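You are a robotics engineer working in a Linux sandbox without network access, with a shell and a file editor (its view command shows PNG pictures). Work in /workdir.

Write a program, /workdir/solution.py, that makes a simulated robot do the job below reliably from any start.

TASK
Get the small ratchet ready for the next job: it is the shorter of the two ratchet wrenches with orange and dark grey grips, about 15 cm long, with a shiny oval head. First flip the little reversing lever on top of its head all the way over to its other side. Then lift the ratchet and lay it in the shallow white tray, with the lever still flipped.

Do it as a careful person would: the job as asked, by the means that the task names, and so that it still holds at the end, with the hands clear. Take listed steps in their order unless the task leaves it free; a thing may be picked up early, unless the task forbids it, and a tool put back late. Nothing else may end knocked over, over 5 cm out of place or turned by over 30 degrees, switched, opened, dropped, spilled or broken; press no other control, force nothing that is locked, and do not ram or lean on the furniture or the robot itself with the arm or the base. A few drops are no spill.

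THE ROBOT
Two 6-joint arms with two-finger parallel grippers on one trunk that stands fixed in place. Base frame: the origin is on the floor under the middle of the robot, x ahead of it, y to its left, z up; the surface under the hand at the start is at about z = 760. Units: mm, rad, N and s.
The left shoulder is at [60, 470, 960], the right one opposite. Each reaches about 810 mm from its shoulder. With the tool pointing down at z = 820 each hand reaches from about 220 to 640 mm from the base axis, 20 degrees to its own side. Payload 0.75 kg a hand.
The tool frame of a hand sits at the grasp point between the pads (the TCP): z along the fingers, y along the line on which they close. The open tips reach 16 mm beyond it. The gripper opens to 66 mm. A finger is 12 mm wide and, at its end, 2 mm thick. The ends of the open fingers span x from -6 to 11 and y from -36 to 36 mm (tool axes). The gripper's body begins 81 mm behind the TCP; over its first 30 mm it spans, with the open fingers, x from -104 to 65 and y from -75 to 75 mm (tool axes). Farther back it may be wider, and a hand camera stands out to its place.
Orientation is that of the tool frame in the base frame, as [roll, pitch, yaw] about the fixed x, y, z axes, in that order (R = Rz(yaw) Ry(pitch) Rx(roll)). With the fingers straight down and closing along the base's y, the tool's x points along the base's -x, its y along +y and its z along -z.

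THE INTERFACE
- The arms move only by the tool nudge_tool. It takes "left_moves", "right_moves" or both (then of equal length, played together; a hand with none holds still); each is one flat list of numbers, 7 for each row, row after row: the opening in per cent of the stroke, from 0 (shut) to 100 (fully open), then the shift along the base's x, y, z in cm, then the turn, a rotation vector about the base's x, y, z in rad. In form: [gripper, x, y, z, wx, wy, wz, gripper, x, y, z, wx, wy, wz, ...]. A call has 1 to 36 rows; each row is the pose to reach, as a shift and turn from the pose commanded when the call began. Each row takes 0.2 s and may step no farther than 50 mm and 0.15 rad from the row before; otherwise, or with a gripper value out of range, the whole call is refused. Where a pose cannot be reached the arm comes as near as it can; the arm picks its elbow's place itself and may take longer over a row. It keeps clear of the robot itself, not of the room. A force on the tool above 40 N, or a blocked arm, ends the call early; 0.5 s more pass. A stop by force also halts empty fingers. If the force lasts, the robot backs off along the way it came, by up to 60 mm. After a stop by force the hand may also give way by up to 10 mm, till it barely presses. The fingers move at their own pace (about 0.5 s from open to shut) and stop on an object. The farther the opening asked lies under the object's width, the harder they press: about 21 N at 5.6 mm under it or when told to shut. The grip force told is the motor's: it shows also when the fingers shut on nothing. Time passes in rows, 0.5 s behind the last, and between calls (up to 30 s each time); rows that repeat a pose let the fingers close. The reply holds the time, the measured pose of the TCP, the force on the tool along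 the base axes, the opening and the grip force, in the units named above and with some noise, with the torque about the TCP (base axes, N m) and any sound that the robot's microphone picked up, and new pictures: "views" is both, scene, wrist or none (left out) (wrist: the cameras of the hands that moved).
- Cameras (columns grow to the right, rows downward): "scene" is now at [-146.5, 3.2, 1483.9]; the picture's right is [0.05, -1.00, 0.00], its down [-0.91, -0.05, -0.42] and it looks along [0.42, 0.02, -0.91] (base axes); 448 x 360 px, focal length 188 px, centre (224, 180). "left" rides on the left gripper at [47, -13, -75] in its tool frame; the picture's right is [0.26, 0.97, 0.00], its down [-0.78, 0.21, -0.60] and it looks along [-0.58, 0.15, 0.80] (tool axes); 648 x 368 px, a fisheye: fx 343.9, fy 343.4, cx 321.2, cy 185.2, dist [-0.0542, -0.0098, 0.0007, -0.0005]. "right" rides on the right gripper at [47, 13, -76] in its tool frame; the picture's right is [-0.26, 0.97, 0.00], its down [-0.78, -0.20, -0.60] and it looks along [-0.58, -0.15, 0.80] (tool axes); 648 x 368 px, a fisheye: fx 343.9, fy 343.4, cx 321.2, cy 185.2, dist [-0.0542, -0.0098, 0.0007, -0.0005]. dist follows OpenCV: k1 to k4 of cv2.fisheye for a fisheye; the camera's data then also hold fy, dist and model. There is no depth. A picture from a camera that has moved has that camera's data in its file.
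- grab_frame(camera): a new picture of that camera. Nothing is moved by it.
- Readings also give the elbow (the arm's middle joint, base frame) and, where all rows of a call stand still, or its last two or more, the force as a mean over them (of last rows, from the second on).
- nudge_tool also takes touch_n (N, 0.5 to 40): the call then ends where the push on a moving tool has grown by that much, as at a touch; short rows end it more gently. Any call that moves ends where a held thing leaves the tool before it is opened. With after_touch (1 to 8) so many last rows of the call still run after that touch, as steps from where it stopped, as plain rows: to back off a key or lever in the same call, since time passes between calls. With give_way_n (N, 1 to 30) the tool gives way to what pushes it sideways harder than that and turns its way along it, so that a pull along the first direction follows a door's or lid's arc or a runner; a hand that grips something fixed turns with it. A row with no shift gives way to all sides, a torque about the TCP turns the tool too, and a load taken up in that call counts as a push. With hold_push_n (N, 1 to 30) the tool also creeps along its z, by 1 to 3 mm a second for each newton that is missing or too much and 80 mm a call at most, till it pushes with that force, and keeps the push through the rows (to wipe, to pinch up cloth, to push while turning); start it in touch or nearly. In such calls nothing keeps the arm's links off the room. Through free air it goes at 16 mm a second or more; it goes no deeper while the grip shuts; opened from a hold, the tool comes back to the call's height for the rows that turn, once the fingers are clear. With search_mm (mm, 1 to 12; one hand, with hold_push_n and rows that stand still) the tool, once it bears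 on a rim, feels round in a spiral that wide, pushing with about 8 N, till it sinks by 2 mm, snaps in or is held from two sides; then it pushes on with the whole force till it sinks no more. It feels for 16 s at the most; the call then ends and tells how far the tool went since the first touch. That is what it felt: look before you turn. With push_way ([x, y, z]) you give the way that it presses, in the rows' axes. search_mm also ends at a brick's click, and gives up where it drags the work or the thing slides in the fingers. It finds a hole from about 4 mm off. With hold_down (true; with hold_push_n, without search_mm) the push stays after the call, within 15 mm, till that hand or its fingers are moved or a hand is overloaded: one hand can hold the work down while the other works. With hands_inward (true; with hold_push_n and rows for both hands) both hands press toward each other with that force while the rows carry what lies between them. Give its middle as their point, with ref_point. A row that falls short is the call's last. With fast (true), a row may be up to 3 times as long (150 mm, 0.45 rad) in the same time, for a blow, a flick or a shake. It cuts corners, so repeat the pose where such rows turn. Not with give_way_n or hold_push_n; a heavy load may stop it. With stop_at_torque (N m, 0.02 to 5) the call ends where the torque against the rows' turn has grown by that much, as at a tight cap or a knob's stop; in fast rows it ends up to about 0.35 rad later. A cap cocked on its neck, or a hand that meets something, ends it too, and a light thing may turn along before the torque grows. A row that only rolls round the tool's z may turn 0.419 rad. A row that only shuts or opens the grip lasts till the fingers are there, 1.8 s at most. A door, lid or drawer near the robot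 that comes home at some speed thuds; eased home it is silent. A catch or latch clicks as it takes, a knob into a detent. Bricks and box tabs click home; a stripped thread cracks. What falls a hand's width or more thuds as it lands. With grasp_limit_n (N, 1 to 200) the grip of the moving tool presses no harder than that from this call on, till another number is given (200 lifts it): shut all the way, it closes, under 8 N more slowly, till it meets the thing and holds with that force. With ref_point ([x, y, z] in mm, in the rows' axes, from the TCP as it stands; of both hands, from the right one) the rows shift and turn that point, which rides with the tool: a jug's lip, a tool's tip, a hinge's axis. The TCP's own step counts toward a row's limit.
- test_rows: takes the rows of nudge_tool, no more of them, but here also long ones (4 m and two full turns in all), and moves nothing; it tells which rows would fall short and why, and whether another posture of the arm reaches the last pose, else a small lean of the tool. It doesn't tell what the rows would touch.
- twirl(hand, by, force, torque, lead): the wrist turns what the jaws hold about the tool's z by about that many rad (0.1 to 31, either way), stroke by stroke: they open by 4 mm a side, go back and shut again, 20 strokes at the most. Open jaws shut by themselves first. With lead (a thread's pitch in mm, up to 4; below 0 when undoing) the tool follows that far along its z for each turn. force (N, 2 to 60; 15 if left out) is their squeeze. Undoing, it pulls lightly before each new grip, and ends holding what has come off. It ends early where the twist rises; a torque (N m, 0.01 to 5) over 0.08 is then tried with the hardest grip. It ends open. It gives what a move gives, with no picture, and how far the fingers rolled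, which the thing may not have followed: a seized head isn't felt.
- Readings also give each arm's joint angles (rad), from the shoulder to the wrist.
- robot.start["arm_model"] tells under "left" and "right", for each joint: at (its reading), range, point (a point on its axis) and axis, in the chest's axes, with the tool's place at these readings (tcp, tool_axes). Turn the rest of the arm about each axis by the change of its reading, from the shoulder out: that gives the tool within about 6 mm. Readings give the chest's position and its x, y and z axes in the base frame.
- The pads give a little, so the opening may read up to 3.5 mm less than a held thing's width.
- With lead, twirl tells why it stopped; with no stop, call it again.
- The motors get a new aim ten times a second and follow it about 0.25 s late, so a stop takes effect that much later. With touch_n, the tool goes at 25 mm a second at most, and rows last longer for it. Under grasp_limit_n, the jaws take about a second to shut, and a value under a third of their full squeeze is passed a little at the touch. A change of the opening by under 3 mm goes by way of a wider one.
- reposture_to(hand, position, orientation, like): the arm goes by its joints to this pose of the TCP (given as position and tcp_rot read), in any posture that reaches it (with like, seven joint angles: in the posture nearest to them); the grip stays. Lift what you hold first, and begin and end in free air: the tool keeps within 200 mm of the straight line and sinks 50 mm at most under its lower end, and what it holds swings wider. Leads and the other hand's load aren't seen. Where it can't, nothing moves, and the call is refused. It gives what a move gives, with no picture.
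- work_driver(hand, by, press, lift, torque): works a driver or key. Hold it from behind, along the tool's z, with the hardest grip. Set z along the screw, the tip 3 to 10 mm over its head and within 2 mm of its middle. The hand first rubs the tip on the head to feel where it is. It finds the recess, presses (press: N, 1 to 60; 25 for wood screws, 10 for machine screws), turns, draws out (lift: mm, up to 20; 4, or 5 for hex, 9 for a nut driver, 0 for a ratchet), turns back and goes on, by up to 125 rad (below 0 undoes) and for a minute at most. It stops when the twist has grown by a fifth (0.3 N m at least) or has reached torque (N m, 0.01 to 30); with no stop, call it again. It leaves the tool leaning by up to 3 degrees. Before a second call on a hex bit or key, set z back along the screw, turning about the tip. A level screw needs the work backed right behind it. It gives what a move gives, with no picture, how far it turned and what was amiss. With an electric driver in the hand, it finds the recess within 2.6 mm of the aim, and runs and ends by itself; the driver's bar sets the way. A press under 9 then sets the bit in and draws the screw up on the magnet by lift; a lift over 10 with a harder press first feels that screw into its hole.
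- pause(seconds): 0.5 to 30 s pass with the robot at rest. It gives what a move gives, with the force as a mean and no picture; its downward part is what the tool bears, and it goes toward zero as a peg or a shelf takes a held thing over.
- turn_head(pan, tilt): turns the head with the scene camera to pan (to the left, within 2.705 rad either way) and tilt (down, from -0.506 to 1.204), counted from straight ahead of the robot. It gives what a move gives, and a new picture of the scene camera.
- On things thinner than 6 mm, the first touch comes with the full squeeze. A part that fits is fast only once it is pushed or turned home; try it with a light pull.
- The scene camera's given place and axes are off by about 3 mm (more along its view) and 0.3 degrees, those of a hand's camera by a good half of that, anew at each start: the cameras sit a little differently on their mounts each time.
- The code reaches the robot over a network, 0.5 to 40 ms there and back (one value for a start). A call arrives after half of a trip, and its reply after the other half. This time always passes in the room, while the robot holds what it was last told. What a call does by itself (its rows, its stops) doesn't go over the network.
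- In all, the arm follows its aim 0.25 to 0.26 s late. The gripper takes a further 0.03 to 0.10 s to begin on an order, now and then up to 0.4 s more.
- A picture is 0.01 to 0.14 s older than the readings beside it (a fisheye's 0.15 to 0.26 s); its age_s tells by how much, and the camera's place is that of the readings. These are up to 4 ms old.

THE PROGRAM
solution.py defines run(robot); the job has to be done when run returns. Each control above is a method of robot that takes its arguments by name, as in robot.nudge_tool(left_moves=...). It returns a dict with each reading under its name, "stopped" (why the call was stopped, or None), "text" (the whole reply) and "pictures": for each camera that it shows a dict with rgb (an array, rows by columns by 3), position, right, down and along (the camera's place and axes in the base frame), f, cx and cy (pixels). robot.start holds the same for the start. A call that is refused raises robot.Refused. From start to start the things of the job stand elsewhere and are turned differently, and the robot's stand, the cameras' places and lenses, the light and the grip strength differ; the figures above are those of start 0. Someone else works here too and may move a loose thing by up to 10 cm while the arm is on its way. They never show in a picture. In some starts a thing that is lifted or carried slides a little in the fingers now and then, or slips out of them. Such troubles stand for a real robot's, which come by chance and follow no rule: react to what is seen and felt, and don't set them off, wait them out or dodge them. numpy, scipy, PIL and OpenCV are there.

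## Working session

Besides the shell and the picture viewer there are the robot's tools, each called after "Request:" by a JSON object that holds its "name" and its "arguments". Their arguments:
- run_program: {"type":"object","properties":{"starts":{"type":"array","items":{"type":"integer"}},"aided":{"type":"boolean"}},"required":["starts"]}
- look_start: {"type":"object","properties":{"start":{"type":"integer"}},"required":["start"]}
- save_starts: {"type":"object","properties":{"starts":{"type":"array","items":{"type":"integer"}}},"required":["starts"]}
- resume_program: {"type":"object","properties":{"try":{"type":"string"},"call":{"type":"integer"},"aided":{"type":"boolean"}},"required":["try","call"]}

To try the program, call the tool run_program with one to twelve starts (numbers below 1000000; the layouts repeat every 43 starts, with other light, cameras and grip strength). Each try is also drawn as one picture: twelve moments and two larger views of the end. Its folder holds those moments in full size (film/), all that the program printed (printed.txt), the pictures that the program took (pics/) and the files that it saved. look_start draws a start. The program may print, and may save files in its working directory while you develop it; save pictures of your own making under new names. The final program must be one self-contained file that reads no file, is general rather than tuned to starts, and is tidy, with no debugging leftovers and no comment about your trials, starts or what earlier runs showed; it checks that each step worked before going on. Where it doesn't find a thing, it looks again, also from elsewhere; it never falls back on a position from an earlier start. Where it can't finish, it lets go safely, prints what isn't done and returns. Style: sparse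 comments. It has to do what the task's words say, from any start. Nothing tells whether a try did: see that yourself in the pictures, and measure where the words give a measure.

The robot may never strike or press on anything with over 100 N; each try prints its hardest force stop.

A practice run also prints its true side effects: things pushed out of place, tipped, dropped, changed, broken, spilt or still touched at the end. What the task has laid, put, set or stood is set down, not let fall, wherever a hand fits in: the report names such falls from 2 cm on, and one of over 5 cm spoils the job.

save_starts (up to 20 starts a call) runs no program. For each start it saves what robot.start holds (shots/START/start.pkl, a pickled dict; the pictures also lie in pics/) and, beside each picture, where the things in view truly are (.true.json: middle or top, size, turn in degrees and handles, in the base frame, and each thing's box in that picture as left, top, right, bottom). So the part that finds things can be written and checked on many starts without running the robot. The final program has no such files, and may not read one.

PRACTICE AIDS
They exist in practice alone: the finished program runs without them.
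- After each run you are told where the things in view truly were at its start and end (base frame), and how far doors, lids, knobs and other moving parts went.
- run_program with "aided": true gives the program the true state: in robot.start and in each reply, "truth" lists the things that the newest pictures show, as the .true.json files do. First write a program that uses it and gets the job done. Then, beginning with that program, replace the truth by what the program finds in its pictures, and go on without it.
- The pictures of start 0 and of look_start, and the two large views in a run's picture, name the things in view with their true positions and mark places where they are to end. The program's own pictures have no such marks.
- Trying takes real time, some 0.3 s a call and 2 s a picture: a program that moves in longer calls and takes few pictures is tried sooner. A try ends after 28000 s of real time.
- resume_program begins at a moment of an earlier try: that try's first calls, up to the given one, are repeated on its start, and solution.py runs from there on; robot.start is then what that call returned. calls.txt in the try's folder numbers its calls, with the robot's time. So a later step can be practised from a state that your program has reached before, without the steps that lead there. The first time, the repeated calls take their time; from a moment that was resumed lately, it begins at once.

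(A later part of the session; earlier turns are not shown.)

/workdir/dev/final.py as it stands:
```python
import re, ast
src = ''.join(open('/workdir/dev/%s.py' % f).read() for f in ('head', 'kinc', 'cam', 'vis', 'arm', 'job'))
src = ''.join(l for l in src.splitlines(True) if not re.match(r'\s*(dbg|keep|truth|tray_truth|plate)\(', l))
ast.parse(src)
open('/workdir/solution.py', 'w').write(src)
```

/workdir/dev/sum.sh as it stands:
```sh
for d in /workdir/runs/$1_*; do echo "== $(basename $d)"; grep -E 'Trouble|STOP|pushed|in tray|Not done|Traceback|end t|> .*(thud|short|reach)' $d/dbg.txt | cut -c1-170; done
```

Request:
{"name": "run_program", "arguments": {"starts": [1002,1012,1013,1014,1015,1016,1017,1018,1019,1020,1021,1022]}}

```text
start 1002: the program ran to its end; ended at 134 s after 95 calls; force stops 0; side effects: none; picture: runs/034_start1002/film.png
truly, at the start (base frame, mm): small ratchet middle [254.0, 95.0, 771.0], turned 96.0 degrees; spares tray top [338.0, -159.0, 763.0], turned -176.0 degrees; star bit socket middle [249.0, 35.0, 791.0], turned 96.0 degrees; small ratchet drive middle [255.0, 36.0, 779.0], turned to 0.0 degrees (shut 0.0, open 360.0); spares tray middle [338.0, -159.0, 771.0], turned -176.0 degrees; spinner handle middle [585.0, 206.0, 772.0], turned 100.0 degrees; long spline bit middle [568.0, 28.0, 774.0], turned -102.0 degrees; long spline bit middle [583.0, 25.0, 774.0], turned -102.0 degrees; long hex bit middle [598.0, 23.0, 774.0], turned -102.0 degrees; long hex bit middle [614.0, 19.0, 774.0], turned -102.0 degrees; worn sealing ring middle [592.0, 272.0, 769.0], turned -90.0 degrees; big ratchet middle [663.0, 106.0, 778.0], turned 177.0 degrees; reducer cover middle [596.0, 271.0, 766.0], turned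 -90.0 degrees; long star bit middle [651.0, 11.0, 774.0], turned -102.0 degrees; bit case middle [656.0, 16.0, 770.0], turned -102.0 degrees; long star bit middle [668.0, 8.0, 774.0], turned -102.0 degrees
truly, at the end (base frame, mm): small ratchet reverse lever middle [394.0, -150.0, 769.0], turned to 25.0 degrees (shut -25.0, open 25.0); small ratchet middle [350.0, -153.0, 775.0], turned 178.0 degrees; spares tray top [338.0, -164.0, 763.0], turned -176.0 degrees; star bit socket middle [409.0, -168.0, 794.0], turned 178.0 degrees; spares tray middle [338.0, -164.0, 771.0], turned -176.0 degrees; small ratchet release button middle [409.0, -150.0, 770.0], slid to -0.0 (shut 0.0, open 3.0); spinner handle middle [585.0, 206.0, 772.0], turned 100.0 degrees; loose bolt middle [537.0, -487.0, 768.0], turned 68.0 degrees; reducer body middle [597.0, 362.0, 783.0], turned -90.0 degrees; worn sealing ring middle [592.0, 272.0, 769.0], turned -90.0 degrees; reducer cover middle [596.0, 271.0, 766.0], turned -90.0 degrees; loose bolt middle [530.0, -513.0, 768.0], turned -21.0 degrees; loose bolt middle [586.0, -488.0, 768.0], turned -86.0 degrees; loose bolt middle [562.0, -523.0, 768.0], turned 13.0 degrees; bolt tray middle [560.0, -530.0, 770.0], turned -88.0 degrees; sheet of squared paper middle [652.0, 316.0, 760.0], its own corners [[549.0, 481.0, 760.0], [549.0, 151.0, 760.0], [755.0, 151.0, 760.0], [755.0, 481.0, 760.0]], 100% lying open
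truly, parts that move: small ratchet drive turns from 0 (shut) to 360 (open) degrees: 0 at the start, 0 to 0 on the way, -0 at the end; bit case catch turns from 0 (shut) to 25 (open) degrees: -0 at the start, -0 to -0 on the way, -0 at the end; test pump slides from 0 (shut) to 55 (open) mm: -0 at the start, -0 to -0 on the way, -0 at the end; bit case lid turns from 0 (shut) to 180 (open) degrees: 180 at the start, 180 to 180 on the way, 180 at the end; small ratchet reverse lever turns from -25 (shut) to 25 (open) degrees: -25 at the start, -25 to 25 on the way, 25 at the end; small ratchet release button slides from 0 (shut) to 3 (open) mm: -0 at the start, -0 to -0 on the way, -0 at the end
[95] end t 133.7 calls 95 pictures 26

start 1012: the program ran to its end; ended at 99 s after 72 calls; force stops 0; side effects: none; picture: runs/034_start1012/film.png
truly, at the start (base frame, mm): small ratchet middle [347.0, -2.0, 771.0], turned 166.0 degrees; spares tray top [302.0, -174.0, 763.0], turned 88.0 degrees; spares tray middle [302.0, -174.0, 771.0], turned 88.0 degrees; star bit socket middle [402.0, -26.0, 791.0], turned 166.0 degrees; bit case catch middle [656.0, -105.0, 785.0], turned to -0.0 degrees (shut 0.0, open 25.0); long spline bit middle [618.0, 79.0, 774.0], turned -102.0 degrees; bit case lid middle [682.0, -48.0, 772.0], turned to 180.0 degrees (shut 0.0, open 180.0); long spline bit middle [633.0, 75.0, 774.0], turned -102.0 degrees; long hex bit middle [648.0, 73.0, 774.0], turned -102.0 degrees; spinner handle middle [635.0, 256.0, 772.0], turned 100.0 degrees; bolt tray middle [610.0, -480.0, 770.0], turned -88.0 degrees; long hex bit middle [664.0, 69.0, 774.0], turned -102.0 degrees; long star bit middle [701.0, 61.0, 774.0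], turned -102.0 degrees; big ratchet middle [713.0, 156.0, 778.0], turned 177.0 degrees; test pump middle [795.0, -420.0, 941.0], slid to -0.0 (shut 0.0, open 55.0); bit case middle [706.0, 66.0, 770.0], turned -102.0 degrees
truly, at the end (base frame, mm): small ratchet reverse lever middle [292.0, -127.0, 769.0], turned to 25.0 degrees (shut -25.0, open 25.0); small ratchet middle [294.0, -171.0, 775.0], turned -93.0 degrees; spares tray top [306.0, -173.0, 763.0], turned 88.0 degrees; spares tray middle [306.0, -173.0, 771.0], turned 88.0 degrees; star bit socket middle [311.0, -112.0, 794.0], turned -93.0 degrees; small ratchet drive middle [302.0, -112.0, 783.0], turned to -0.0 degrees (shut 0.0, open 360.0); small ratchet release button middle [292.0, -111.0, 770.0], slid to -0.0 (shut 0.0, open 3.0); loose bolt middle [587.0, -437.0, 768.0], turned 68.0 degrees; loose bolt middle [581.0, -462.0, 768.0], turned -21.0 degrees; spinner handle middle [635.0, 256.0, 772.0], turned 100.0 degrees; bolt tray middle [610.0, -480.0, 770.0], turned -88.0 degrees; loose bolt middle [606.0, -501.0, 768.0], turned 111.0 degrees; loose bolt middle [583.0, -529.0, 768.0], turned -33.0 degrees; reducer cover middle [646.0, 321.0, 766.0], turned -90.0 degrees; reducer body middle [647.0, 412.0, 783.0], turned -90.0 degrees
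truly, parts that move: bit case catch turns from 0 (shut) to 25 (open) degrees: -0 at the start, -0 to -0 on the way, -0 at the end; bit case lid turns from 0 (shut) to 180 (open) degrees: 180 at the start, 180 to 180 on the way, 180 at the end; test pump slides from 0 (shut) to 55 (open) mm: -0 at the start, -0 to -0 on the way, -0 at the end; small ratchet drive turns from 0 (shut) to 360 (open) degrees: 0 at the start, 0 to 0 on the way, -0 at the end; small ratchet reverse lever turns from -25 (shut) to 25 (open) degrees: -25 at the start, -25 to 25 on the way, 25 at the end; small ratchet release button slides from 0 (shut) to 3 (open) mm: -0 at the start, -0 to -0 on the way, -0 at the end
[72] end t 99.4 calls 72 pictures 22

start 1013: the program ran to its end; ended at 136 s after 99 calls; force stops 0; side effects: none; picture: runs/034_start1013/film.png
truly, at the start (base frame, mm): small ratchet middle [477.0, 58.0, 771.0], turned -74.0 degrees; spares tray top [442.0, -135.0, 763.0], turned -45.0 degrees; spares tray middle [442.0, -135.0, 771.0], turned -45.0 degrees; star bit socket middle [471.0, 118.0, 791.0], turned -74.0 degrees; small ratchet drive middle [465.0, 116.0, 779.0], turned to 0.0 degrees (shut 0.0, open 360.0); bit case catch middle [656.0, -105.0, 785.0], turned to -0.0 degrees (shut 0.0, open 25.0); bit case lid middle [682.0, -48.0, 772.0], turned to 180.0 degrees (shut 0.0, open 180.0); long spline bit middle [618.0, 78.0, 774.0], turned -102.0 degrees; long spline bit middle [633.0, 75.0, 774.0], turned -102.0 degrees; spinner handle middle [635.0, 256.0, 772.0], turned 100.0 degrees; long hex bit middle [648.0, 73.0, 774.0], turned -102.0 degrees; long hex bit middle [664.0, 69.0, 774.0], turned -102.0 degrees; long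 star bit middle [701.0, 61.0, 774.0], turned -102.0 degrees; bolt tray middle [610.0, -480.0, 770.0], turned -88.0 degrees; bit case middle [707.0, 66.0, 770.0], turned -102.0 degrees; short hex bit middle [731.0, 31.0, 774.0], turned -102.0 degrees
truly, at the end (base frame, mm): small ratchet reverse lever middle [474.0, -157.0, 770.0], turned to 25.0 degrees (shut -25.0, open 25.0); small ratchet middle [440.0, -129.0, 775.0], turned 133.0 degrees; spares tray top [439.0, -138.0, 763.0], turned -45.0 degrees; star bit socket middle [468.0, -182.0, 793.0], turned 133.0 degrees; small ratchet release button middle [484.0, -168.0, 772.0], slid to -0.0 (shut 0.0, open 3.0); spares tray middle [439.0, -138.0, 771.0], turned -45.0 degrees; loose bolt middle [587.0, -437.0, 768.0], turned 68.0 degrees; loose bolt middle [580.0, -463.0, 768.0], turned -21.0 degrees; spinner handle middle [635.0, 256.0, 772.0], turned 100.0 degrees; bolt tray middle [610.0, -480.0, 770.0], turned -88.0 degrees; loose bolt middle [583.0, -529.0, 768.0], turned -33.0 degrees; reducer cover middle [646.0, 321.0, 766.0], turned -90.0 degrees; reducer body middle [647.0, 412.0, 783.0], turned -90.0 degrees
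truly, parts that move: small ratchet drive turns from 0 (shut) to 360 (open) degrees: 0 at the start, 0 to 0 on the way, -0 at the end; bit case catch turns from 0 (shut) to 25 (open) degrees: -0 at the start, -0 to -0 on the way, -0 at the end; bit case lid turns from 0 (shut) to 180 (open) degrees: 180 at the start, 180 to 180 on the way, 180 at the end; small ratchet reverse lever turns from -25 (shut) to 25 (open) degrees: -25 at the start, -25 to 25 on the way, 25 at the end; small ratchet release button slides from 0 (shut) to 3 (open) mm: -0 at the start, -0 to -0 on the way, -0 at the end
[99] end t 136.5 calls 99 pictures 26

start 1014: the program ran to its end; ended at 153 s after 107 calls; force stops 0; side effects: none; picture: runs/034_start1014/film.png
truly, at the start (base frame, mm): small ratchet middle [424.0, 179.0, 771.0], turned -19.0 degrees; spares tray top [304.0, -175.0, 763.0], turned 107.0 degrees; spares tray middle [304.0, -175.0, 771.0], turned 107.0 degrees; star bit socket middle [371.0, 208.0, 791.0], turned -19.0 degrees; small ratchet drive middle [369.0, 202.0, 779.0], turned to 0.0 degrees (shut 0.0, open 360.0); bit case catch middle [606.0, -55.0, 785.0], turned to -0.0 degrees (shut 0.0, open 25.0); spinner handle middle [585.0, 306.0, 772.0], turned 100.0 degrees; long spline bit middle [568.0, 128.0, 774.0], turned -102.0 degrees; bit case lid middle [632.0, 2.0, 772.0], turned to 180.0 degrees (shut 0.0, open 180.0); long spline bit middle [583.0, 125.0, 774.0], turned -102.0 degrees; long hex bit middle [598.0, 123.0, 774.0], turned -102.0 degrees; worn sealing ring middle [592.0, 372.0, 769.0], turned -90.0 degrees; long hex bit middle [614.0, 119.0, 774.0], turned -102.0 degrees; reducer cover middle [596.0, 371.0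, 766.0], turned -90.0 degrees; big ratchet middle [663.0, 206.0, 778.0], turned 177.0 degrees; long star bit middle [651.0, 111.0, 774.0], turned -102.0 degrees
truly, at the end (base frame, mm): small ratchet reverse lever middle [292.0, -136.0, 769.0], turned to 25.0 degrees (shut -25.0, open 25.0); small ratchet middle [310.0, -176.0, 775.0], turned -72.0 degrees; spares tray top [309.0, -172.0, 763.0], turned 107.0 degrees; spares tray middle [309.0, -172.0, 771.0], turned 107.0 degrees; star bit socket middle [305.0, -116.0, 794.0], turned -72.0 degrees; small ratchet drive middle [297.0, -118.0, 783.0], turned to -0.0 degrees (shut 0.0, open 360.0); small ratchet release button middle [287.0, -121.0, 770.0], slid to -0.0 (shut 0.0, open 3.0); loose bolt middle [530.0, -413.0, 768.0], turned -21.0 degrees; loose bolt middle [537.0, -387.0, 768.0], turned 68.0 degrees; loose bolt middle [562.0, -423.0, 768.0], turned 13.0 degrees; loose bolt middle [533.0, -479.0, 768.0], turned -33.0 degrees; spinner handle middle [585.0, 306.0, 772.0], turned 100.0 degrees; loose bolt middle [556.0, -451.0, 768.0], turned 111.0 degrees; bolt tray middle [560.0, -430.0, 770.0], turned -88.0 degrees; loose bolt middle [586.0, -388.0, 768.0], turned -86.0 degrees; loose bolt middle [584.0, -441.0, 768.0], turned -37.0 degrees
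truly, parts that move: small ratchet drive turns from 0 (shut) to 360 (open) degrees: 0 at the start, 0 to 0 on the way, -0 at the end; bit case catch turns from 0 (shut) to 25 (open) degrees: -0 at the start, -0 to -0 on the way, -0 at the end; bit case lid turns from 0 (shut) to 180 (open) degrees: 180 at the start, 180 to 180 on the way, 180 at the end; test pump slides from 0 (shut) to 55 (open) mm: -0 at the start, -0 to -0 on the way, -0 at the end; small ratchet reverse lever turns from -25 (shut) to 25 (open) degrees: -25 at the start, -25 to 25 on the way, 25 at the end; blender box lid turns from 0 (shut) to 150 (open) degrees: -0 at the start, -0 to -0 on the way, -0 at the end; small ratchet release button slides from 0 (shut) to 3 (open) mm: -0 at the start, -0 to -0 on the way, -0 at the end
[107] end t 152.5 calls 107 pictures 26

start 1015: the program ran to its end; ended at 124 s after 101 calls; force stops 0; side effects: none; picture: runs/034_start1015/film.png
truly, at the start (base frame, mm): small ratchet middle [385.0, 64.0, 771.0], turned 26.0 degrees; spares tray top [352.0, -101.0, 763.0], turned 179.0 degrees; star bit socket middle [327.0, 47.0, 791.0], turned 26.0 degrees; small ratchet drive middle [330.0, 42.0, 779.0], turned to 0.0 degrees (shut 0.0, open 360.0); spares tray middle [352.0, -101.0, 771.0], turned 179.0 degrees; spinner handle middle [635.0, 256.0, 772.0], turned 100.0 degrees; long spline bit middle [618.0, 78.0, 774.0], turned -102.0 degrees; long spline bit middle [633.0, 75.0, 774.0], turned -102.0 degrees; long hex bit middle [648.0, 73.0, 774.0], turned -102.0 degrees; worn sealing ring middle [642.0, 322.0, 769.0], turned -90.0 degrees; reducer cover middle [646.0, 321.0, 766.0], turned -90.0 degrees; long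 hex bit middle [664.0, 69.0, 774.0], turned -102.0 degrees; big ratchet middle [713.0, 156.0, 778.0], turned 177.0 degrees; long star bit middle [701.0, 61.0, 774.0], turned -102.0 degrees; small socket middle [717.0, 269.0, 766.0], turned 100.0 degrees; bit case middle [707.0, 66.0, 770.0], turned -102.0 degrees
truly, at the end (base frame, mm): small ratchet reverse lever middle [294.0, -105.0, 770.0], turned to 25.0 degrees (shut -25.0, open 25.0); small ratchet middle [338.0, -104.0, 775.0], turned -5.0 degrees; spares tray top [352.0, -95.0, 763.0], turned 179.0 degrees; small ratchet drive middle [280.0, -92.0, 783.0], turned to 0.0 degrees (shut 0.0, open 360.0); star bit socket middle [281.0, -82.0, 793.0], turned -5.0 degrees; spares tray middle [352.0, -95.0, 771.0], turned 179.0 degrees; loose bolt middle [587.0, -437.0, 768.0], turned 68.0 degrees; loose bolt middle [580.0, -463.0, 768.0], turned -21.0 degrees; spinner handle middle [635.0, 256.0, 772.0], turned 100.0 degrees; loose bolt middle [612.0, -473.0, 768.0], turned 13.0 degrees; bolt tray middle [610.0, -480.0, 770.0], turned -88.0 degrees; loose bolt middle [606.0, -502.0, 768.0], turned 111.0 degrees; loose bolt middle [583.0, -529.0, 768.0], turned -33.0 degrees; reducer cover middle [646.0, 321.0, 766.0], turned -90.0 degrees; reducer body middle [647.0, 412.0, 783.0], turned -90.0 degrees; loose bolt middle [634.0, -531.0, 768.0], turned 115.0 degrees
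truly, parts that move: small ratchet drive turns from 0 (shut) to 360 (open) degrees: 0 at the start, 0 to 0 on the way, 0 at the end; small ratchet reverse lever turns from -25 (shut) to 25 (open) degrees: -25 at the start, -25 to 25 on the way, 25 at the end; bit case lid turns from 0 (shut) to 180 (open) degrees: 180 at the start, 180 to 180 on the way, 180 at the end; bit case catch turns from 0 (shut) to 25 (open) degrees: -0 at the start, -0 to -0 on the way, -0 at the end; small ratchet release button slides from 0 (shut) to 3 (open) mm: -0 at the start, -0 to -0 on the way, -0 at the end
[101] end t 124.2 calls 101 pictures 26

start 1016: the program ran to its end; ended at 146 s after 106 calls; force stops 0; side effects: none; picture: runs/034_start1016/film.png
truly, at the start (base frame, mm): small ratchet middle [435.0, 175.0, 771.0], turned 76.0 degrees; spares tray top [478.0, -125.0, 763.0], turned -28.0 degrees; star bit socket middle [411.0, 120.0, 791.0], turned 76.0 degrees; spinner handle middle [635.0, 306.0, 772.0], turned 100.0 degrees; spares tray middle [478.0, -125.0, 771.0], turned -28.0 degrees; long spline bit middle [618.0, 128.0, 774.0], turned -102.0 degrees; long spline bit middle [633.0, 125.0, 774.0], turned -102.0 degrees; long hex bit middle [648.0, 123.0, 774.0], turned -102.0 degrees; long hex bit middle [664.0, 119.0, 774.0], turned -102.0 degrees; worn sealing ring middle [642.0, 372.0, 769.0], turned -90.0 degrees; big ratchet middle [713.0, 206.0, 778.0], turned 177.0 degrees; reducer cover middle [646.0, 371.0, 766.0], turned -90.0 degrees; long star bit middle [701.0, 111.0, 774.0], turned -102.0 degrees; bit case middle [707.0, 116.0, 770.0], turned -102.0 degrees; long star bit middle [718.0, 108.0, 774.0], turned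 -102.0 degrees; small socket middle [717.0, 319.0, 766.0], turned 100.0 degrees
truly, at the end (base frame, mm): small ratchet reverse lever middle [517.0, -123.0, 769.0], turned to 24.8 degrees (shut -25.0, open 25.0); small ratchet middle [476.0, -108.0, 775.0], turned 153.0 degrees; spares tray top [475.0, -131.0, 763.0], turned -28.0 degrees; star bit socket middle [523.0, -146.0, 794.0], turned 153.0 degrees; spares tray middle [475.0, -131.0, 771.0], turned -28.0 degrees; loose bolt middle [580.0, -413.0, 768.0], turned -21.0 degrees; loose bolt middle [587.0, -387.0, 768.0], turned 68.0 degrees; small ratchet release button middle [531.0, -130.0, 770.0], slid to -0.0 (shut 0.0, open 3.0); spinner handle middle [635.0, 306.0, 772.0], turned 100.0 degrees; loose bolt middle [583.0, -479.0, 768.0], turned -33.0 degrees; bolt tray middle [610.0, -430.0, 770.0], turned -88.0 degrees; reducer cover middle [646.0, 371.0, 766.0], turned -90.0 degrees; reducer body middle [647.0, 462.0, 783.0], turned -90.0 degrees
truly, parts that move: bit case catch turns from 0 (shut) to 25 (open) degrees: -0 at the start, -0 to -0 on the way, -0 at the end; small ratchet drive turns from 0 (shut) to 360 (open) degrees: 0 at the start, 0 to 0 on the way, -0 at the end; bit case lid turns from 0 (shut) to 180 (open) degrees: 180 at the start, 180 to 180 on the way, 180 at the end; small ratchet reverse lever turns from -25 (shut) to 25 (open) degrees: -25 at the start, -25 to 25 on the way, 24.8 at the end; small ratchet release button slides from 0 (shut) to 3 (open) mm: -0 at the start, -0 to -0 on the way, -0 at the end; vent valve turns from 0 (shut) to 90 (open) degrees: 0 at the start, 0 to 0 on the way, 0 at the end
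[106] end t 146.2 calls 106 pictures 26

start 1017: the program ran to its end; ended at 142 s after 104 calls; force stops 0; side effects: none; picture: runs/034_start1017/film.png
truly, at the start (base frame, mm): small ratchet middle [428.0, 120.0, 771.0], turned 112.0 degrees; spares tray top [408.0, -118.0, 763.0], turned -33.0 degrees; star bit socket middle [441.0, 61.0, 791.0], turned 112.0 degrees; spares tray middle [408.0, -118.0, 771.0], turned -33.0 degrees; spinner handle middle [635.0, 256.0, 772.0], turned 100.0 degrees; long spline bit middle [618.0, 78.0, 774.0], turned -102.0 degrees; worn sealing ring middle [642.0, 322.0, 769.0], turned -90.0 degrees; reducer cover middle [646.0, 321.0, 766.0], turned -90.0 degrees; long spline bit middle [633.0, 75.0, 774.0], turned -102.0 degrees; long hex bit middle [648.0, 73.0, 774.0], turned -102.0 degrees; long hex bit middle [664.0, 69.0, 774.0], turned -102.0 degrees; big ratchet middle [713.0, 156.0, 778.0], turned 177.0 degrees; reducer body middle [647.0, 412.0, 783.0], turned -90.0 degrees; bit case catch middle [656.0, -105.0, 785.0], turned to -0.0 degrees (shut 0.0, open 25.0); small socket middle [717.0, 269.0, 766.0], turned 100.0 degrees; long star bit middle [701.0, 61.0, 774.0], turned -102.0 degrees
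truly, at the end (base frame, mm): small ratchet reverse lever middle [437.0, -141.0, 769.0], turned to 24.6 degrees (shut -25.0, open 25.0); small ratchet middle [398.0, -122.0, 775.0], turned 147.0 degrees; spares tray top [406.0, -121.0, 763.0], turned -33.0 degrees; star bit socket middle [440.0, -165.0, 794.0], turned 147.0 degrees; small ratchet release button middle [451.0, -150.0, 770.0], slid to -0.0 (shut 0.0, open 3.0); spares tray middle [406.0, -121.0, 771.0], turned -33.0 degrees; loose bolt middle [587.0, -437.0, 768.0], turned 68.0 degrees; loose bolt middle [580.0, -463.0, 768.0], turned -21.0 degrees; spinner handle middle [635.0, 256.0, 772.0], turned 100.0 degrees; bolt tray middle [610.0, -480.0, 770.0], turned -88.0 degrees; loose bolt middle [606.0, -502.0, 768.0], turned 111.0 degrees; loose bolt middle [583.0, -529.0, 768.0], turned -33.0 degrees; loose bolt middle [636.0, -438.0, 768.0], turned -86.0 degrees; reducer cover middle [646.0, 321.0, 766.0], turned -90.0 degrees; reducer body middle [647.0, 412.0, 783.0], turned -90.0 degrees
truly, parts that move: bit case catch turns from 0 (shut) to 25 (open) degrees: -0 at the start, -0 to -0 on the way, -0 at the end; small ratchet drive turns from 0 (shut) to 360 (open) degrees: 0 at the start, 0 to 0 on the way, 0 at the end; bit case lid turns from 0 (shut) to 180 (open) degrees: 180 at the start, 180 to 180 on the way, 180 at the end; big ratchet reverse lever turns from -25 (shut) to 25 (open) degrees: 25 at the start, 25 to 25 on the way, 25 at the end; small ratchet reverse lever turns from -25 (shut) to 25 (open) degrees: -25 at the start, -25 to 25 on the way, 24.6 at the end; small ratchet release button slides from 0 (shut) to 3 (open) mm: -0 at the start, -0 to -0 on the way, -0 at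 the end
[104] end t 142.4 calls 104 pictures 28

start 1018: the program ran to its end; ended at 175 s after 124 calls; force stops 0; side effects: none; picture: runs/034_start1018/film.png
truly, at the start (base frame, mm): small ratchet middle [485.0, 25.0, 771.0], turned -172.0 degrees; spares tray top [470.0, -187.0, 763.0], turned -161.0 degrees; long spline bit middle [618.0, 78.0, 774.0], turned -102.0 degrees; long spline bit middle [633.0, 75.0, 774.0], turned -102.0 degrees; long hex bit middle [648.0, 73.0, 774.0], turned -102.0 degrees; spares tray middle [470.0, -187.0, 771.0], turned -161.0 degrees; spinner handle middle [635.0, 256.0, 772.0], turned 100.0 degrees; long hex bit middle [664.0, 69.0, 774.0], turned -102.0 degrees; long star bit middle [701.0, 61.0, 774.0], turned -102.0 degrees; big ratchet middle [713.0, 156.0, 778.0], turned 177.0 degrees; bit case middle [707.0, 66.0, 770.0], turned -102.0 degrees; bit case lid middle [682.0, -48.0, 772.0], turned to 180.0 degrees (shut 0.0, open 180.0); long star bit middle [718.0, 58.0, 774.0], turned -102.0 degrees; bit case catch middle [656.0, -105.0, 785.0], turned to -0.0 degrees (shut 0.0, open 25.0); worn sealing ring middle [642.0, 322.0, 769.0], turned -90.0 degrees; short hex bit middle [731.0, 31.0, 774.0], turned -102.0 degrees
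truly, at the end (base frame, mm): small ratchet reverse lever middle [514.0, -159.0, 769.0], turned to 24.0 degrees (shut -25.0, open 25.0); small ratchet middle [476.0, -181.0, 775.0], turned -155.0 degrees; spares tray top [470.0, -187.0, 763.0], turned -161.0 degrees; spares tray middle [470.0, -187.0, 771.0], turned -161.0 degrees; star bit socket middle [535.0, -169.0, 794.0], turned -155.0 degrees; small ratchet release button middle [528.0, -152.0, 770.0], slid to -0.0 (shut 0.0, open 3.0); loose bolt middle [587.0, -437.0, 768.0], turned 68.0 degrees; loose bolt middle [580.0, -463.0, 768.0], turned -21.0 degrees; spinner handle middle [635.0, 256.0, 772.0], turned 100.0 degrees; loose bolt middle [612.0, -473.0, 768.0], turned 13.0 degrees; bolt tray middle [610.0, -480.0, 770.0], turned -88.0 degrees; loose bolt middle [606.0, -502.0, 768.0], turned 111.0 degrees; loose bolt middle [583.0, -529.0, 768.0], turned -33.0 degrees; reducer cover middle [646.0, 321.0, 766.0], turned -90.0 degrees; reducer body middle [647.0, 412.0, 783.0], turned -90.0 degrees; loose bolt middle [634.0, -531.0, 768.0], turned 115.0 degrees
truly, parts that move: bit case lid turns from 0 (shut) to 180 (open) degrees: 180 at the start, 180 to 180 on the way, 180 at the end; bit case catch turns from 0 (shut) to 25 (open) degrees: -0 at the start, -0 to -0 on the way, -0 at the end; small ratchet drive turns from 0 (shut) to 360 (open) degrees: 0 at the start, 0 to 0 on the way, -0 at the end; small ratchet reverse lever turns from -25 (shut) to 25 (open) degrees: -25 at the start, -25 to 25 on the way, 24 at the end; small ratchet release button slides from 0 (shut) to 3 (open) mm: -0 at the start, -0 to -0 on the way, -0 at the end
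[124] end t 175.1 calls 124 pictures 33

start 1019: the program ran to its end; ended at 133 s after 99 calls; force stops 0; side effects: none; picture: runs/034_start1019/film.png
truly, at the start (base frame, mm): small ratchet reverse lever middle [342.0, 161.0, 764.0], turned to -25.0 degrees (shut -25.0, open 25.0); small ratchet middle [300.0, 174.0, 771.0], turned 158.0 degrees; spares tray top [371.0, -163.0, 763.0], turned -172.0 degrees; spares tray middle [371.0, -163.0, 771.0], turned -172.0 degrees; spinner handle middle [635.0, 356.0, 772.0], turned 100.0 degrees; star bit socket middle [351.0, 141.0, 791.0], turned 158.0 degrees; small ratchet drive middle [353.0, 147.0, 779.0], turned to 0.0 degrees (shut 0.0, open 360.0); worn sealing ring middle [642.0, 422.0, 769.0], turned -90.0 degrees; reducer cover middle [646.0, 421.0, 766.0], turned -90.0 degrees; big ratchet middle [713.0, 256.0, 778.0], turned 177.0 degrees; reducer body middle [647.0, 512.0, 783.0], turned -90.0 degrees; small socket middle [717.0, 369.0, 766.0], turned 100.0 degrees; sheet of squared paper middle [702.0, 466.0, 760.0], its own corners [[599.0, 631.0, 760.0], [599.0, 301.0, 760.0], [805.0, 301.0, 760.0], [805.0, 631.0, 760.0]], 100% lying open; bit case catch middle [656.0, -5.0, 785.0], turned to -0.0 degrees (shut 0.0, open 25.0); bit case middle [707.0, 166.0, 770.0], turned -102.0 degrees; valve housing middle [757.0, 465.0, 793.0], turned -90.0 degrees
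truly, at the end (base frame, mm): small ratchet reverse lever middle [407.0, -140.0, 769.0], turned to 25.0 degrees (shut -25.0, open 25.0); small ratchet middle [365.0, -152.0, 775.0], turned -170.0 degrees; spares tray top [372.0, -169.0, 763.0], turned -172.0 degrees; star bit socket middle [425.0, -155.0, 794.0], turned -170.0 degrees; spares tray middle [372.0, -169.0, 771.0], turned -172.0 degrees; small ratchet release button middle [422.0, -137.0, 770.0], slid to -0.0 (shut 0.0, open 3.0); loose bolt middle [580.0, -363.0, 768.0], turned -21.0 degrees; loose bolt middle [587.0, -337.0, 768.0], turned 68.0 degrees; loose bolt middle [583.0, -429.0, 768.0], turned -33.0 degrees; bolt tray middle [610.0, -380.0, 770.0], turned -88.0 degrees; spinner handle middle [635.0, 356.0, 772.0], turned 100.0 degrees; reducer cover middle [646.0, 421.0, 766.0], turned -90.0 degrees; reducer body middle [647.0, 512.0, 783.0], turned -90.0 degrees
truly, parts that move: small ratchet reverse lever turns from -25 (shut) to 25 (open) degrees: -25 at the start, -25 to 25 on the way, 25 at the end; small ratchet drive turns from 0 (shut) to 360 (open) degrees: 0 at the start, 0 to 0 on the way, 0 at the end; bit case catch turns from 0 (shut) to 25 (open) degrees: -0 at the start, -0 to -0 on the way, -0 at the end; bit case lid turns from 0 (shut) to 180 (open) degrees: 180 at the start, 180 to 180 on the way, 180 at the end; small ratchet release button slides from 0 (shut) to 3 (open) mm: -0 at the start, -0 to -0 on the way, -0 at the end; test pump slides from 0 (shut) to 55 (open) mm: -0 at the start, -0 to -0 on the way, -0 at the end
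[99] end t 133.0 calls 99 pictures 26

start 1020: the program ran to its end; ended at 147 s after 103 calls; force stops 0; side effects: none; picture: runs/034_start1020/film.png
truly, at the start (base frame, mm): small ratchet reverse lever middle [390.0, 145.0, 764.0], turned to -25.0 degrees (shut -25.0, open 25.0); small ratchet middle [433.0, 144.0, 771.0], turned -7.0 degrees; spares tray top [396.0, -190.0, 763.0], turned -136.0 degrees; spares tray middle [396.0, -190.0, 771.0], turned -136.0 degrees; star bit socket middle [376.0, 162.0, 791.0], turned -7.0 degrees; small ratchet drive middle [375.0, 156.0, 779.0], turned to 0.0 degrees (shut 0.0, open 360.0); spinner handle middle [685.0, 306.0, 772.0], turned 100.0 degrees; long spline bit middle [668.0, 129.0, 774.0], turned -102.0 degrees; bit case catch middle [706.0, -55.0, 785.0], turned to -0.0 degrees (shut 0.0, open 25.0); worn sealing ring middle [692.0, 372.0, 769.0], turned -90.0 degrees; long spline bit middle [683.0, 125.0, 774.0], turned -102.0 degrees; reducer cover middle [696.0, 371.0, 766.0], turned -90.0 degrees; long hex bit middle [698.0, 123.0, 774.0], turned -102.0 degrees; long hex bit middle [714.0, 119.0, 774.0], turned -102.0 degrees; big ratchet middle [763.0, 206.0, 778.0], turned 177.0 degrees; reducer body middle [697.0, 462.0, 783.0], turned -90.0 degrees
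truly, at the end (base frame, mm): small ratchet reverse lever middle [419.0, -152.0, 769.0], turned to 25.0 degrees (shut -25.0, open 25.0); small ratchet middle [389.0, -184.0, 775.0], turned -139.0 degrees; spares tray top [399.0, -192.0, 763.0], turned -136.0 degrees; spares tray middle [399.0, -192.0, 771.0], turned -136.0 degrees; star bit socket middle [442.0, -156.0, 794.0], turned -139.0 degrees; small ratchet release button middle [431.0, -142.0, 770.0], slid to -0.0 (shut 0.0, open 3.0); loose bolt middle [631.0, -412.0, 768.0], turned -21.0 degrees; loose bolt middle [637.0, -387.0, 768.0], turned 68.0 degrees; spinner handle middle [685.0, 306.0, 772.0], turned 100.0 degrees; loose bolt middle [633.0, -479.0, 768.0], turned -33.0 degrees; loose bolt middle [656.0, -451.0, 768.0], turned 111.0 degrees; loose bolt middle [662.0, -423.0, 768.0], turned 13.0 degrees; bolt tray middle [660.0, -430.0, 770.0], turned -88.0 degrees; loose bolt middle [684.0, -441.0, 768.0], turned -37.0 degrees; reducer cover middle [696.0, 371.0, 766.0], turned -90.0 degrees
truly, parts that move: small ratchet reverse lever turns from -25 (shut) to 25 (open) degrees: -25 at the start, -25 to 25 on the way, 25 at the end; small ratchet drive turns from 0 (shut) to 360 (open) degrees: 0 at the start, 0 to 0 on the way, -0 at the end; bit case catch turns from 0 (shut) to 25 (open) degrees: -0 at the start, -0 to -0 on the way, -0 at the end; bit case lid turns from 0 (shut) to 180 (open) degrees: 180 at the start, 180 to 180 on the way, 180 at the end; small ratchet release button slides from 0 (shut) to 3 (open) mm: -0 at the start, -0 to -0 on the way, -0 at the end
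[103] end t 147.1 calls 103 pictures 26

start 1021: the program ran to its end; ended at 147 s after 104 calls; force stops 0; side effects: none; picture: runs/034_start1021/film.png
truly, at the start (base frame, mm): small ratchet middle [352.0, 83.0, 771.0], turned 150.0 degrees; spares tray top [311.0, -163.0, 763.0], turned -151.0 degrees; star bit socket middle [398.0, 44.0, 791.0], turned 150.0 degrees; spares tray middle [311.0, -163.0, 771.0], turned -151.0 degrees; bit case catch middle [606.0, -155.0, 785.0], turned to -0.0 degrees (shut 0.0, open 25.0); spinner handle middle [585.0, 206.0, 772.0], turned 100.0 degrees; long spline bit middle [568.0, 29.0, 774.0], turned -102.0 degrees; long spline bit middle [583.0, 25.0, 774.0], turned -102.0 degrees; bit case lid middle [632.0, -98.0, 772.0], turned to 180.0 degrees (shut 0.0, open 180.0); long hex bit middle [598.0, 23.0, 774.0], turned -102.0 degrees; long hex bit middle [614.0, 19.0, 774.0], turned -102.0 degrees; big ratchet middle [663.0, 106.0, 778.0], turned 177.0 degrees; worn sealing ring middle [592.0, 272.0, 769.0], turned -90.0 degrees; reducer cover middle [596.0, 271.0, 766.0], turned -90.0 degrees; long star bit middle [651.0, 11.0, 774.0], turned -102.0 degrees; loose bolt middle [537.0, -487.0, 768.0], turned 68.0 degrees
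truly, at the end (base frame, mm): small ratchet reverse lever middle [333.0, -119.0, 770.0], turned to 25.0 degrees (shut -25.0, open 25.0); small ratchet middle [299.0, -146.0, 775.0], turned -148.0 degrees; spares tray top [316.0, -165.0, 763.0], turned -151.0 degrees; spares tray middle [316.0, -165.0, 771.0], turned -151.0 degrees; star bit socket middle [357.0, -129.0, 793.0], turned -148.0 degrees; small ratchet drive middle [352.0, -120.0, 783.0], turned to -0.0 degrees (shut 0.0, open 360.0); small ratchet release button middle [347.0, -111.0, 772.0], slid to -0.0 (shut 0.0, open 3.0); loose bolt middle [537.0, -487.0, 768.0], turned 68.0 degrees; loose bolt middle [531.0, -512.0, 768.0], turned -21.0 degrees; spinner handle middle [585.0, 206.0, 772.0], turned 100.0 degrees; reducer body middle [597.0, 362.0, 783.0], turned -90.0 degrees; reducer cover middle [596.0, 271.0, 766.0], turned -90.0 degrees; loose bolt middle [586.0, -488.0, 768.0], turned -86.0 degrees; loose bolt middle [562.0, -523.0, 768.0], turned 13.0 degrees; bolt tray middle [560.0, -530.0, 770.0], turned -88.0 degrees; loose bolt middle [556.0, -551.0, 768.0], turned 111.0 degrees
truly, parts that move: bit case catch turns from 0 (shut) to 25 (open) degrees: -0 at the start, -0 to -0 on the way, -0 at the end; bit case lid turns from 0 (shut) to 180 (open) degrees: 180 at the start, 180 to 180 on the way, 180 at the end; small ratchet drive turns from 0 (shut) to 360 (open) degrees: 0 at the start, 0 to 0 on the way, -0 at the end; test pump slides from 0 (shut) to 55 (open) mm: -0 at the start, -0 to -0 on the way, -0 at the end; small ratchet reverse lever turns from -25 (shut) to 25 (open) degrees: -25 at the start, -25 to 25 on the way, 25 at the end; small ratchet release button slides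 from 0 (shut) to 3 (open) mm: -0 at the start, -0 to -0 on the way, -0 at the end
[104] end t 147.5 calls 104 pictures 26

start 1022: the program ran to its end; ended at 147 s after 106 calls; force stops 0; side effects: none; picture: runs/034_start1022/film.png
truly, at the start (base frame, mm): small ratchet middle [399.0, -10.0, 771.0], turned 29.0 degrees; spares tray top [471.0, -187.0, 763.0], turned -149.0 degrees; star bit socket middle [342.0, -29.0, 791.0], turned 29.0 degrees; small ratchet drive middle [345.0, -35.0, 779.0], turned to 0.0 degrees (shut 0.0, open 360.0); spares tray middle [471.0, -187.0, 771.0], turned -149.0 degrees; loose bolt middle [537.0, -337.0, 768.0], turned 68.0 degrees; long spline bit middle [568.0, 178.0, 774.0], turned -102.0 degrees; loose bolt middle [530.0, -363.0, 768.0], turned -21.0 degrees; long spline bit middle [583.0, 175.0, 774.0], turned -102.0 degrees; long hex bit middle [598.0, 173.0, 774.0], turned -102.0 degrees; bit case catch middle [606.0, -5.0, 785.0], turned to -0.0 degrees (shut 0.0, open 25.0); loose bolt middle [562.0, -373.0, 768.0], turned 13.0 degrees; loose bolt middle [586.0, -338.0, 768.0], turned -86.0 degrees; bolt tray middle [560.0, -380.0, 770.0], turned -88.0 degrees; long hex bit middle [614.0, 169.0, 774.0], turned -102.0 degrees; loose bolt middle [556.0, -401.0, 768.0], turned 111.0 degrees
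truly, at the end (base frame, mm): small ratchet reverse lever middle [499.0, -159.0, 769.0], turned to 25.0 degrees (shut -25.0, open 25.0); small ratchet middle [463.0, -183.0, 775.0], turned -152.0 degrees; spares tray top [472.0, -194.0, 763.0], turned -149.0 degrees; spares tray middle [472.0, -194.0, 771.0], turned -149.0 degrees; loose bolt middle [530.0, -363.0, 768.0], turned -21.0 degrees; loose bolt middle [537.0, -337.0, 768.0], turned 68.0 degrees; loose bolt middle [533.0, -429.0, 768.0], turned -33.0 degrees; star bit socket middle [522.0, -168.0, 794.0], turned -152.0 degrees; loose bolt middle [556.0, -401.0, 768.0], turned 111.0 degrees; loose bolt middle [562.0, -373.0, 768.0], turned 13.0 degrees; spinner handle middle [585.0, 356.0, 772.0], turned 100.0 degrees; bolt tray middle [560.0, -380.0, 770.0], turned -88.0 degrees; loose bolt middle [586.0, -338.0, 768.0], turned -86.0 degrees; small ratchet release button middle [513.0, -152.0, 770.0], slid to -0.0 (shut 0.0, open 3.0); reducer cover middle [596.0, 421.0, 766.0], turned -90.0 degrees; long spline bit middle [568.0, 178.0, 774.0], turned -102.0 degrees
truly, parts that move: small ratchet drive turns from 0 (shut) to 360 (open) degrees: 0 at the start, 0 to 0 on the way, 0 at the end; bit case catch turns from 0 (shut) to 25 (open) degrees: -0 at the start, -0 to -0 on the way, -0 at the end; bit case lid turns from 0 (shut) to 180 (open) degrees: 180 at the start, 180 to 180 on the way, 180 at the end; small ratchet reverse lever turns from -25 (shut) to 25 (open) degrees: -25 at the start, -25 to 25 on the way, 25 at the end; small ratchet release button slides from 0 (shut) to 3 (open) mm: -0 at the start, -0 to -0 on the way, -0 at the end; test pump slides from 0 (shut) to 55 (open) mm: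 -0 at the start, -0 to -0 on the way, -0 at the end; filter plug turns from 0 (shut) to 720 (open) degrees: 0 at the start, 0 to 0 on the way, 0 at the end
[106] end t 146.7 calls 106 pictures 27
```

```bash
cd /workdir/dev; sh sum.sh 034
```

```text
== 034_start1002
[76] pushed ['click'] False out -1.0 over -1.2 angle 20
[94] in tray False [ 85.8   4.9  -9.2 -57.7  17.5  -9.5] roll -29
[95] end t 133.7 calls 95 pictures 26
== 034_start1012
[53] pushed ['click'] False out -0.2 over -0.3 angle 8
[71] in tray False [ 74.3  12.2  -5.3 -69.1   8.5 -17.1] roll -36
[72] end t 99.4 calls 72 pictures 22
== 034_start1013
[79] pushed ['click'] False out -0.1 over -1.2 angle 20
[98] in tray False [-66.3  -7.5  -7.1  77.6 -10.8 -11.3] roll -39
[99] end t 136.5 calls 99 pictures 26
== 034_start1014
[86] pushed ['click'] False out -0.2 over -0.5 angle 20
[106] in tray False [ 68.1  -1.3 -11.  -75.7  -6.1 -16.3] roll -33
[107] end t 152.5 calls 107 pictures 26
== 034_start1015
[78] pushed ['click'] False out -0.9 over -0.3 angle 22
[100] in tray False [-73.3   3.7 -20.2  70.2  -7.7 -23.4] roll -37
[101] end t 124.2 calls 101 pictures 26
== 034_start1016
[85] pushed ['click'] False out -0.0 over 0.2 angle 20
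[105] in tray False [-64.3 -26.3 -12.9  79.4 -19.6  -6.4] roll -38
[106] end t 146.2 calls 106 pictures 26
== 034_start1017
[85] pushed ['click'] False out -0.4 over -0.5 angle 22
[103] in tray False [-69.4  -3.  -20.8  74.4  -1.  -15. ] roll -41
[104] end t 142.4 calls 104 pictures 28
== 034_start1018
[101] pushed ['click'] False out -0.7 over -0.5 angle 20
[123] in tray False [ 80.9  12.7  -8.2 -62.1  -3.4 -12.7] roll -36
[124] end t 175.1 calls 124 pictures 33
== 034_start1019
[80] pushed ['click'] False out -0.5 over -1.9 angle 12
[98] in tray False [ 68.4  22.2  -5.1 -75.4  14.3  -7.1] roll -34
[99] end t 133.0 calls 99 pictures 26
== 034_start1020
[84] pushed ['click'] False out 0.3 over -0.9 angle 12
[102] in tray False [ 71.5   9.4  -8.1 -72.4  15.4  -8. ] roll -38
[103] end t 147.1 calls 103 pictures 26
== 034_start1021
[82] pushed ['click'] False out 1.1 over -2.2 angle 20
[103] in tray False [ 71.8  29.4 -11.4 -71.7  17.7 -11. ] roll -47
[104] end t 147.5 calls 104 pictures 26
== 034_start1022
[87] pushed ['click'] False out -0.3 over -1.3 angle 20
[105] in tray False [ 69.8  10.   -6.2 -74.   16.9  -9.2] roll -28
[106] end t 146.7 calls 106 pictures 27
```

```bash
cd /workdir/dev; python3 final.py; python3 lint.py; cd ..; md5sum solution.py; cp solution.py dev/old/solution_035.py; awk 'length > 130' solution.py | wc -l; grep -c -E 'dbg|keep\(|truth|open\(|pickle' solution.py
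```

```text
unused constants []
undefined set()
attrs never read {'sounds'}
d5e61f9fc7d3c12b41f6f0c522493e29  solution.py
0
0
```

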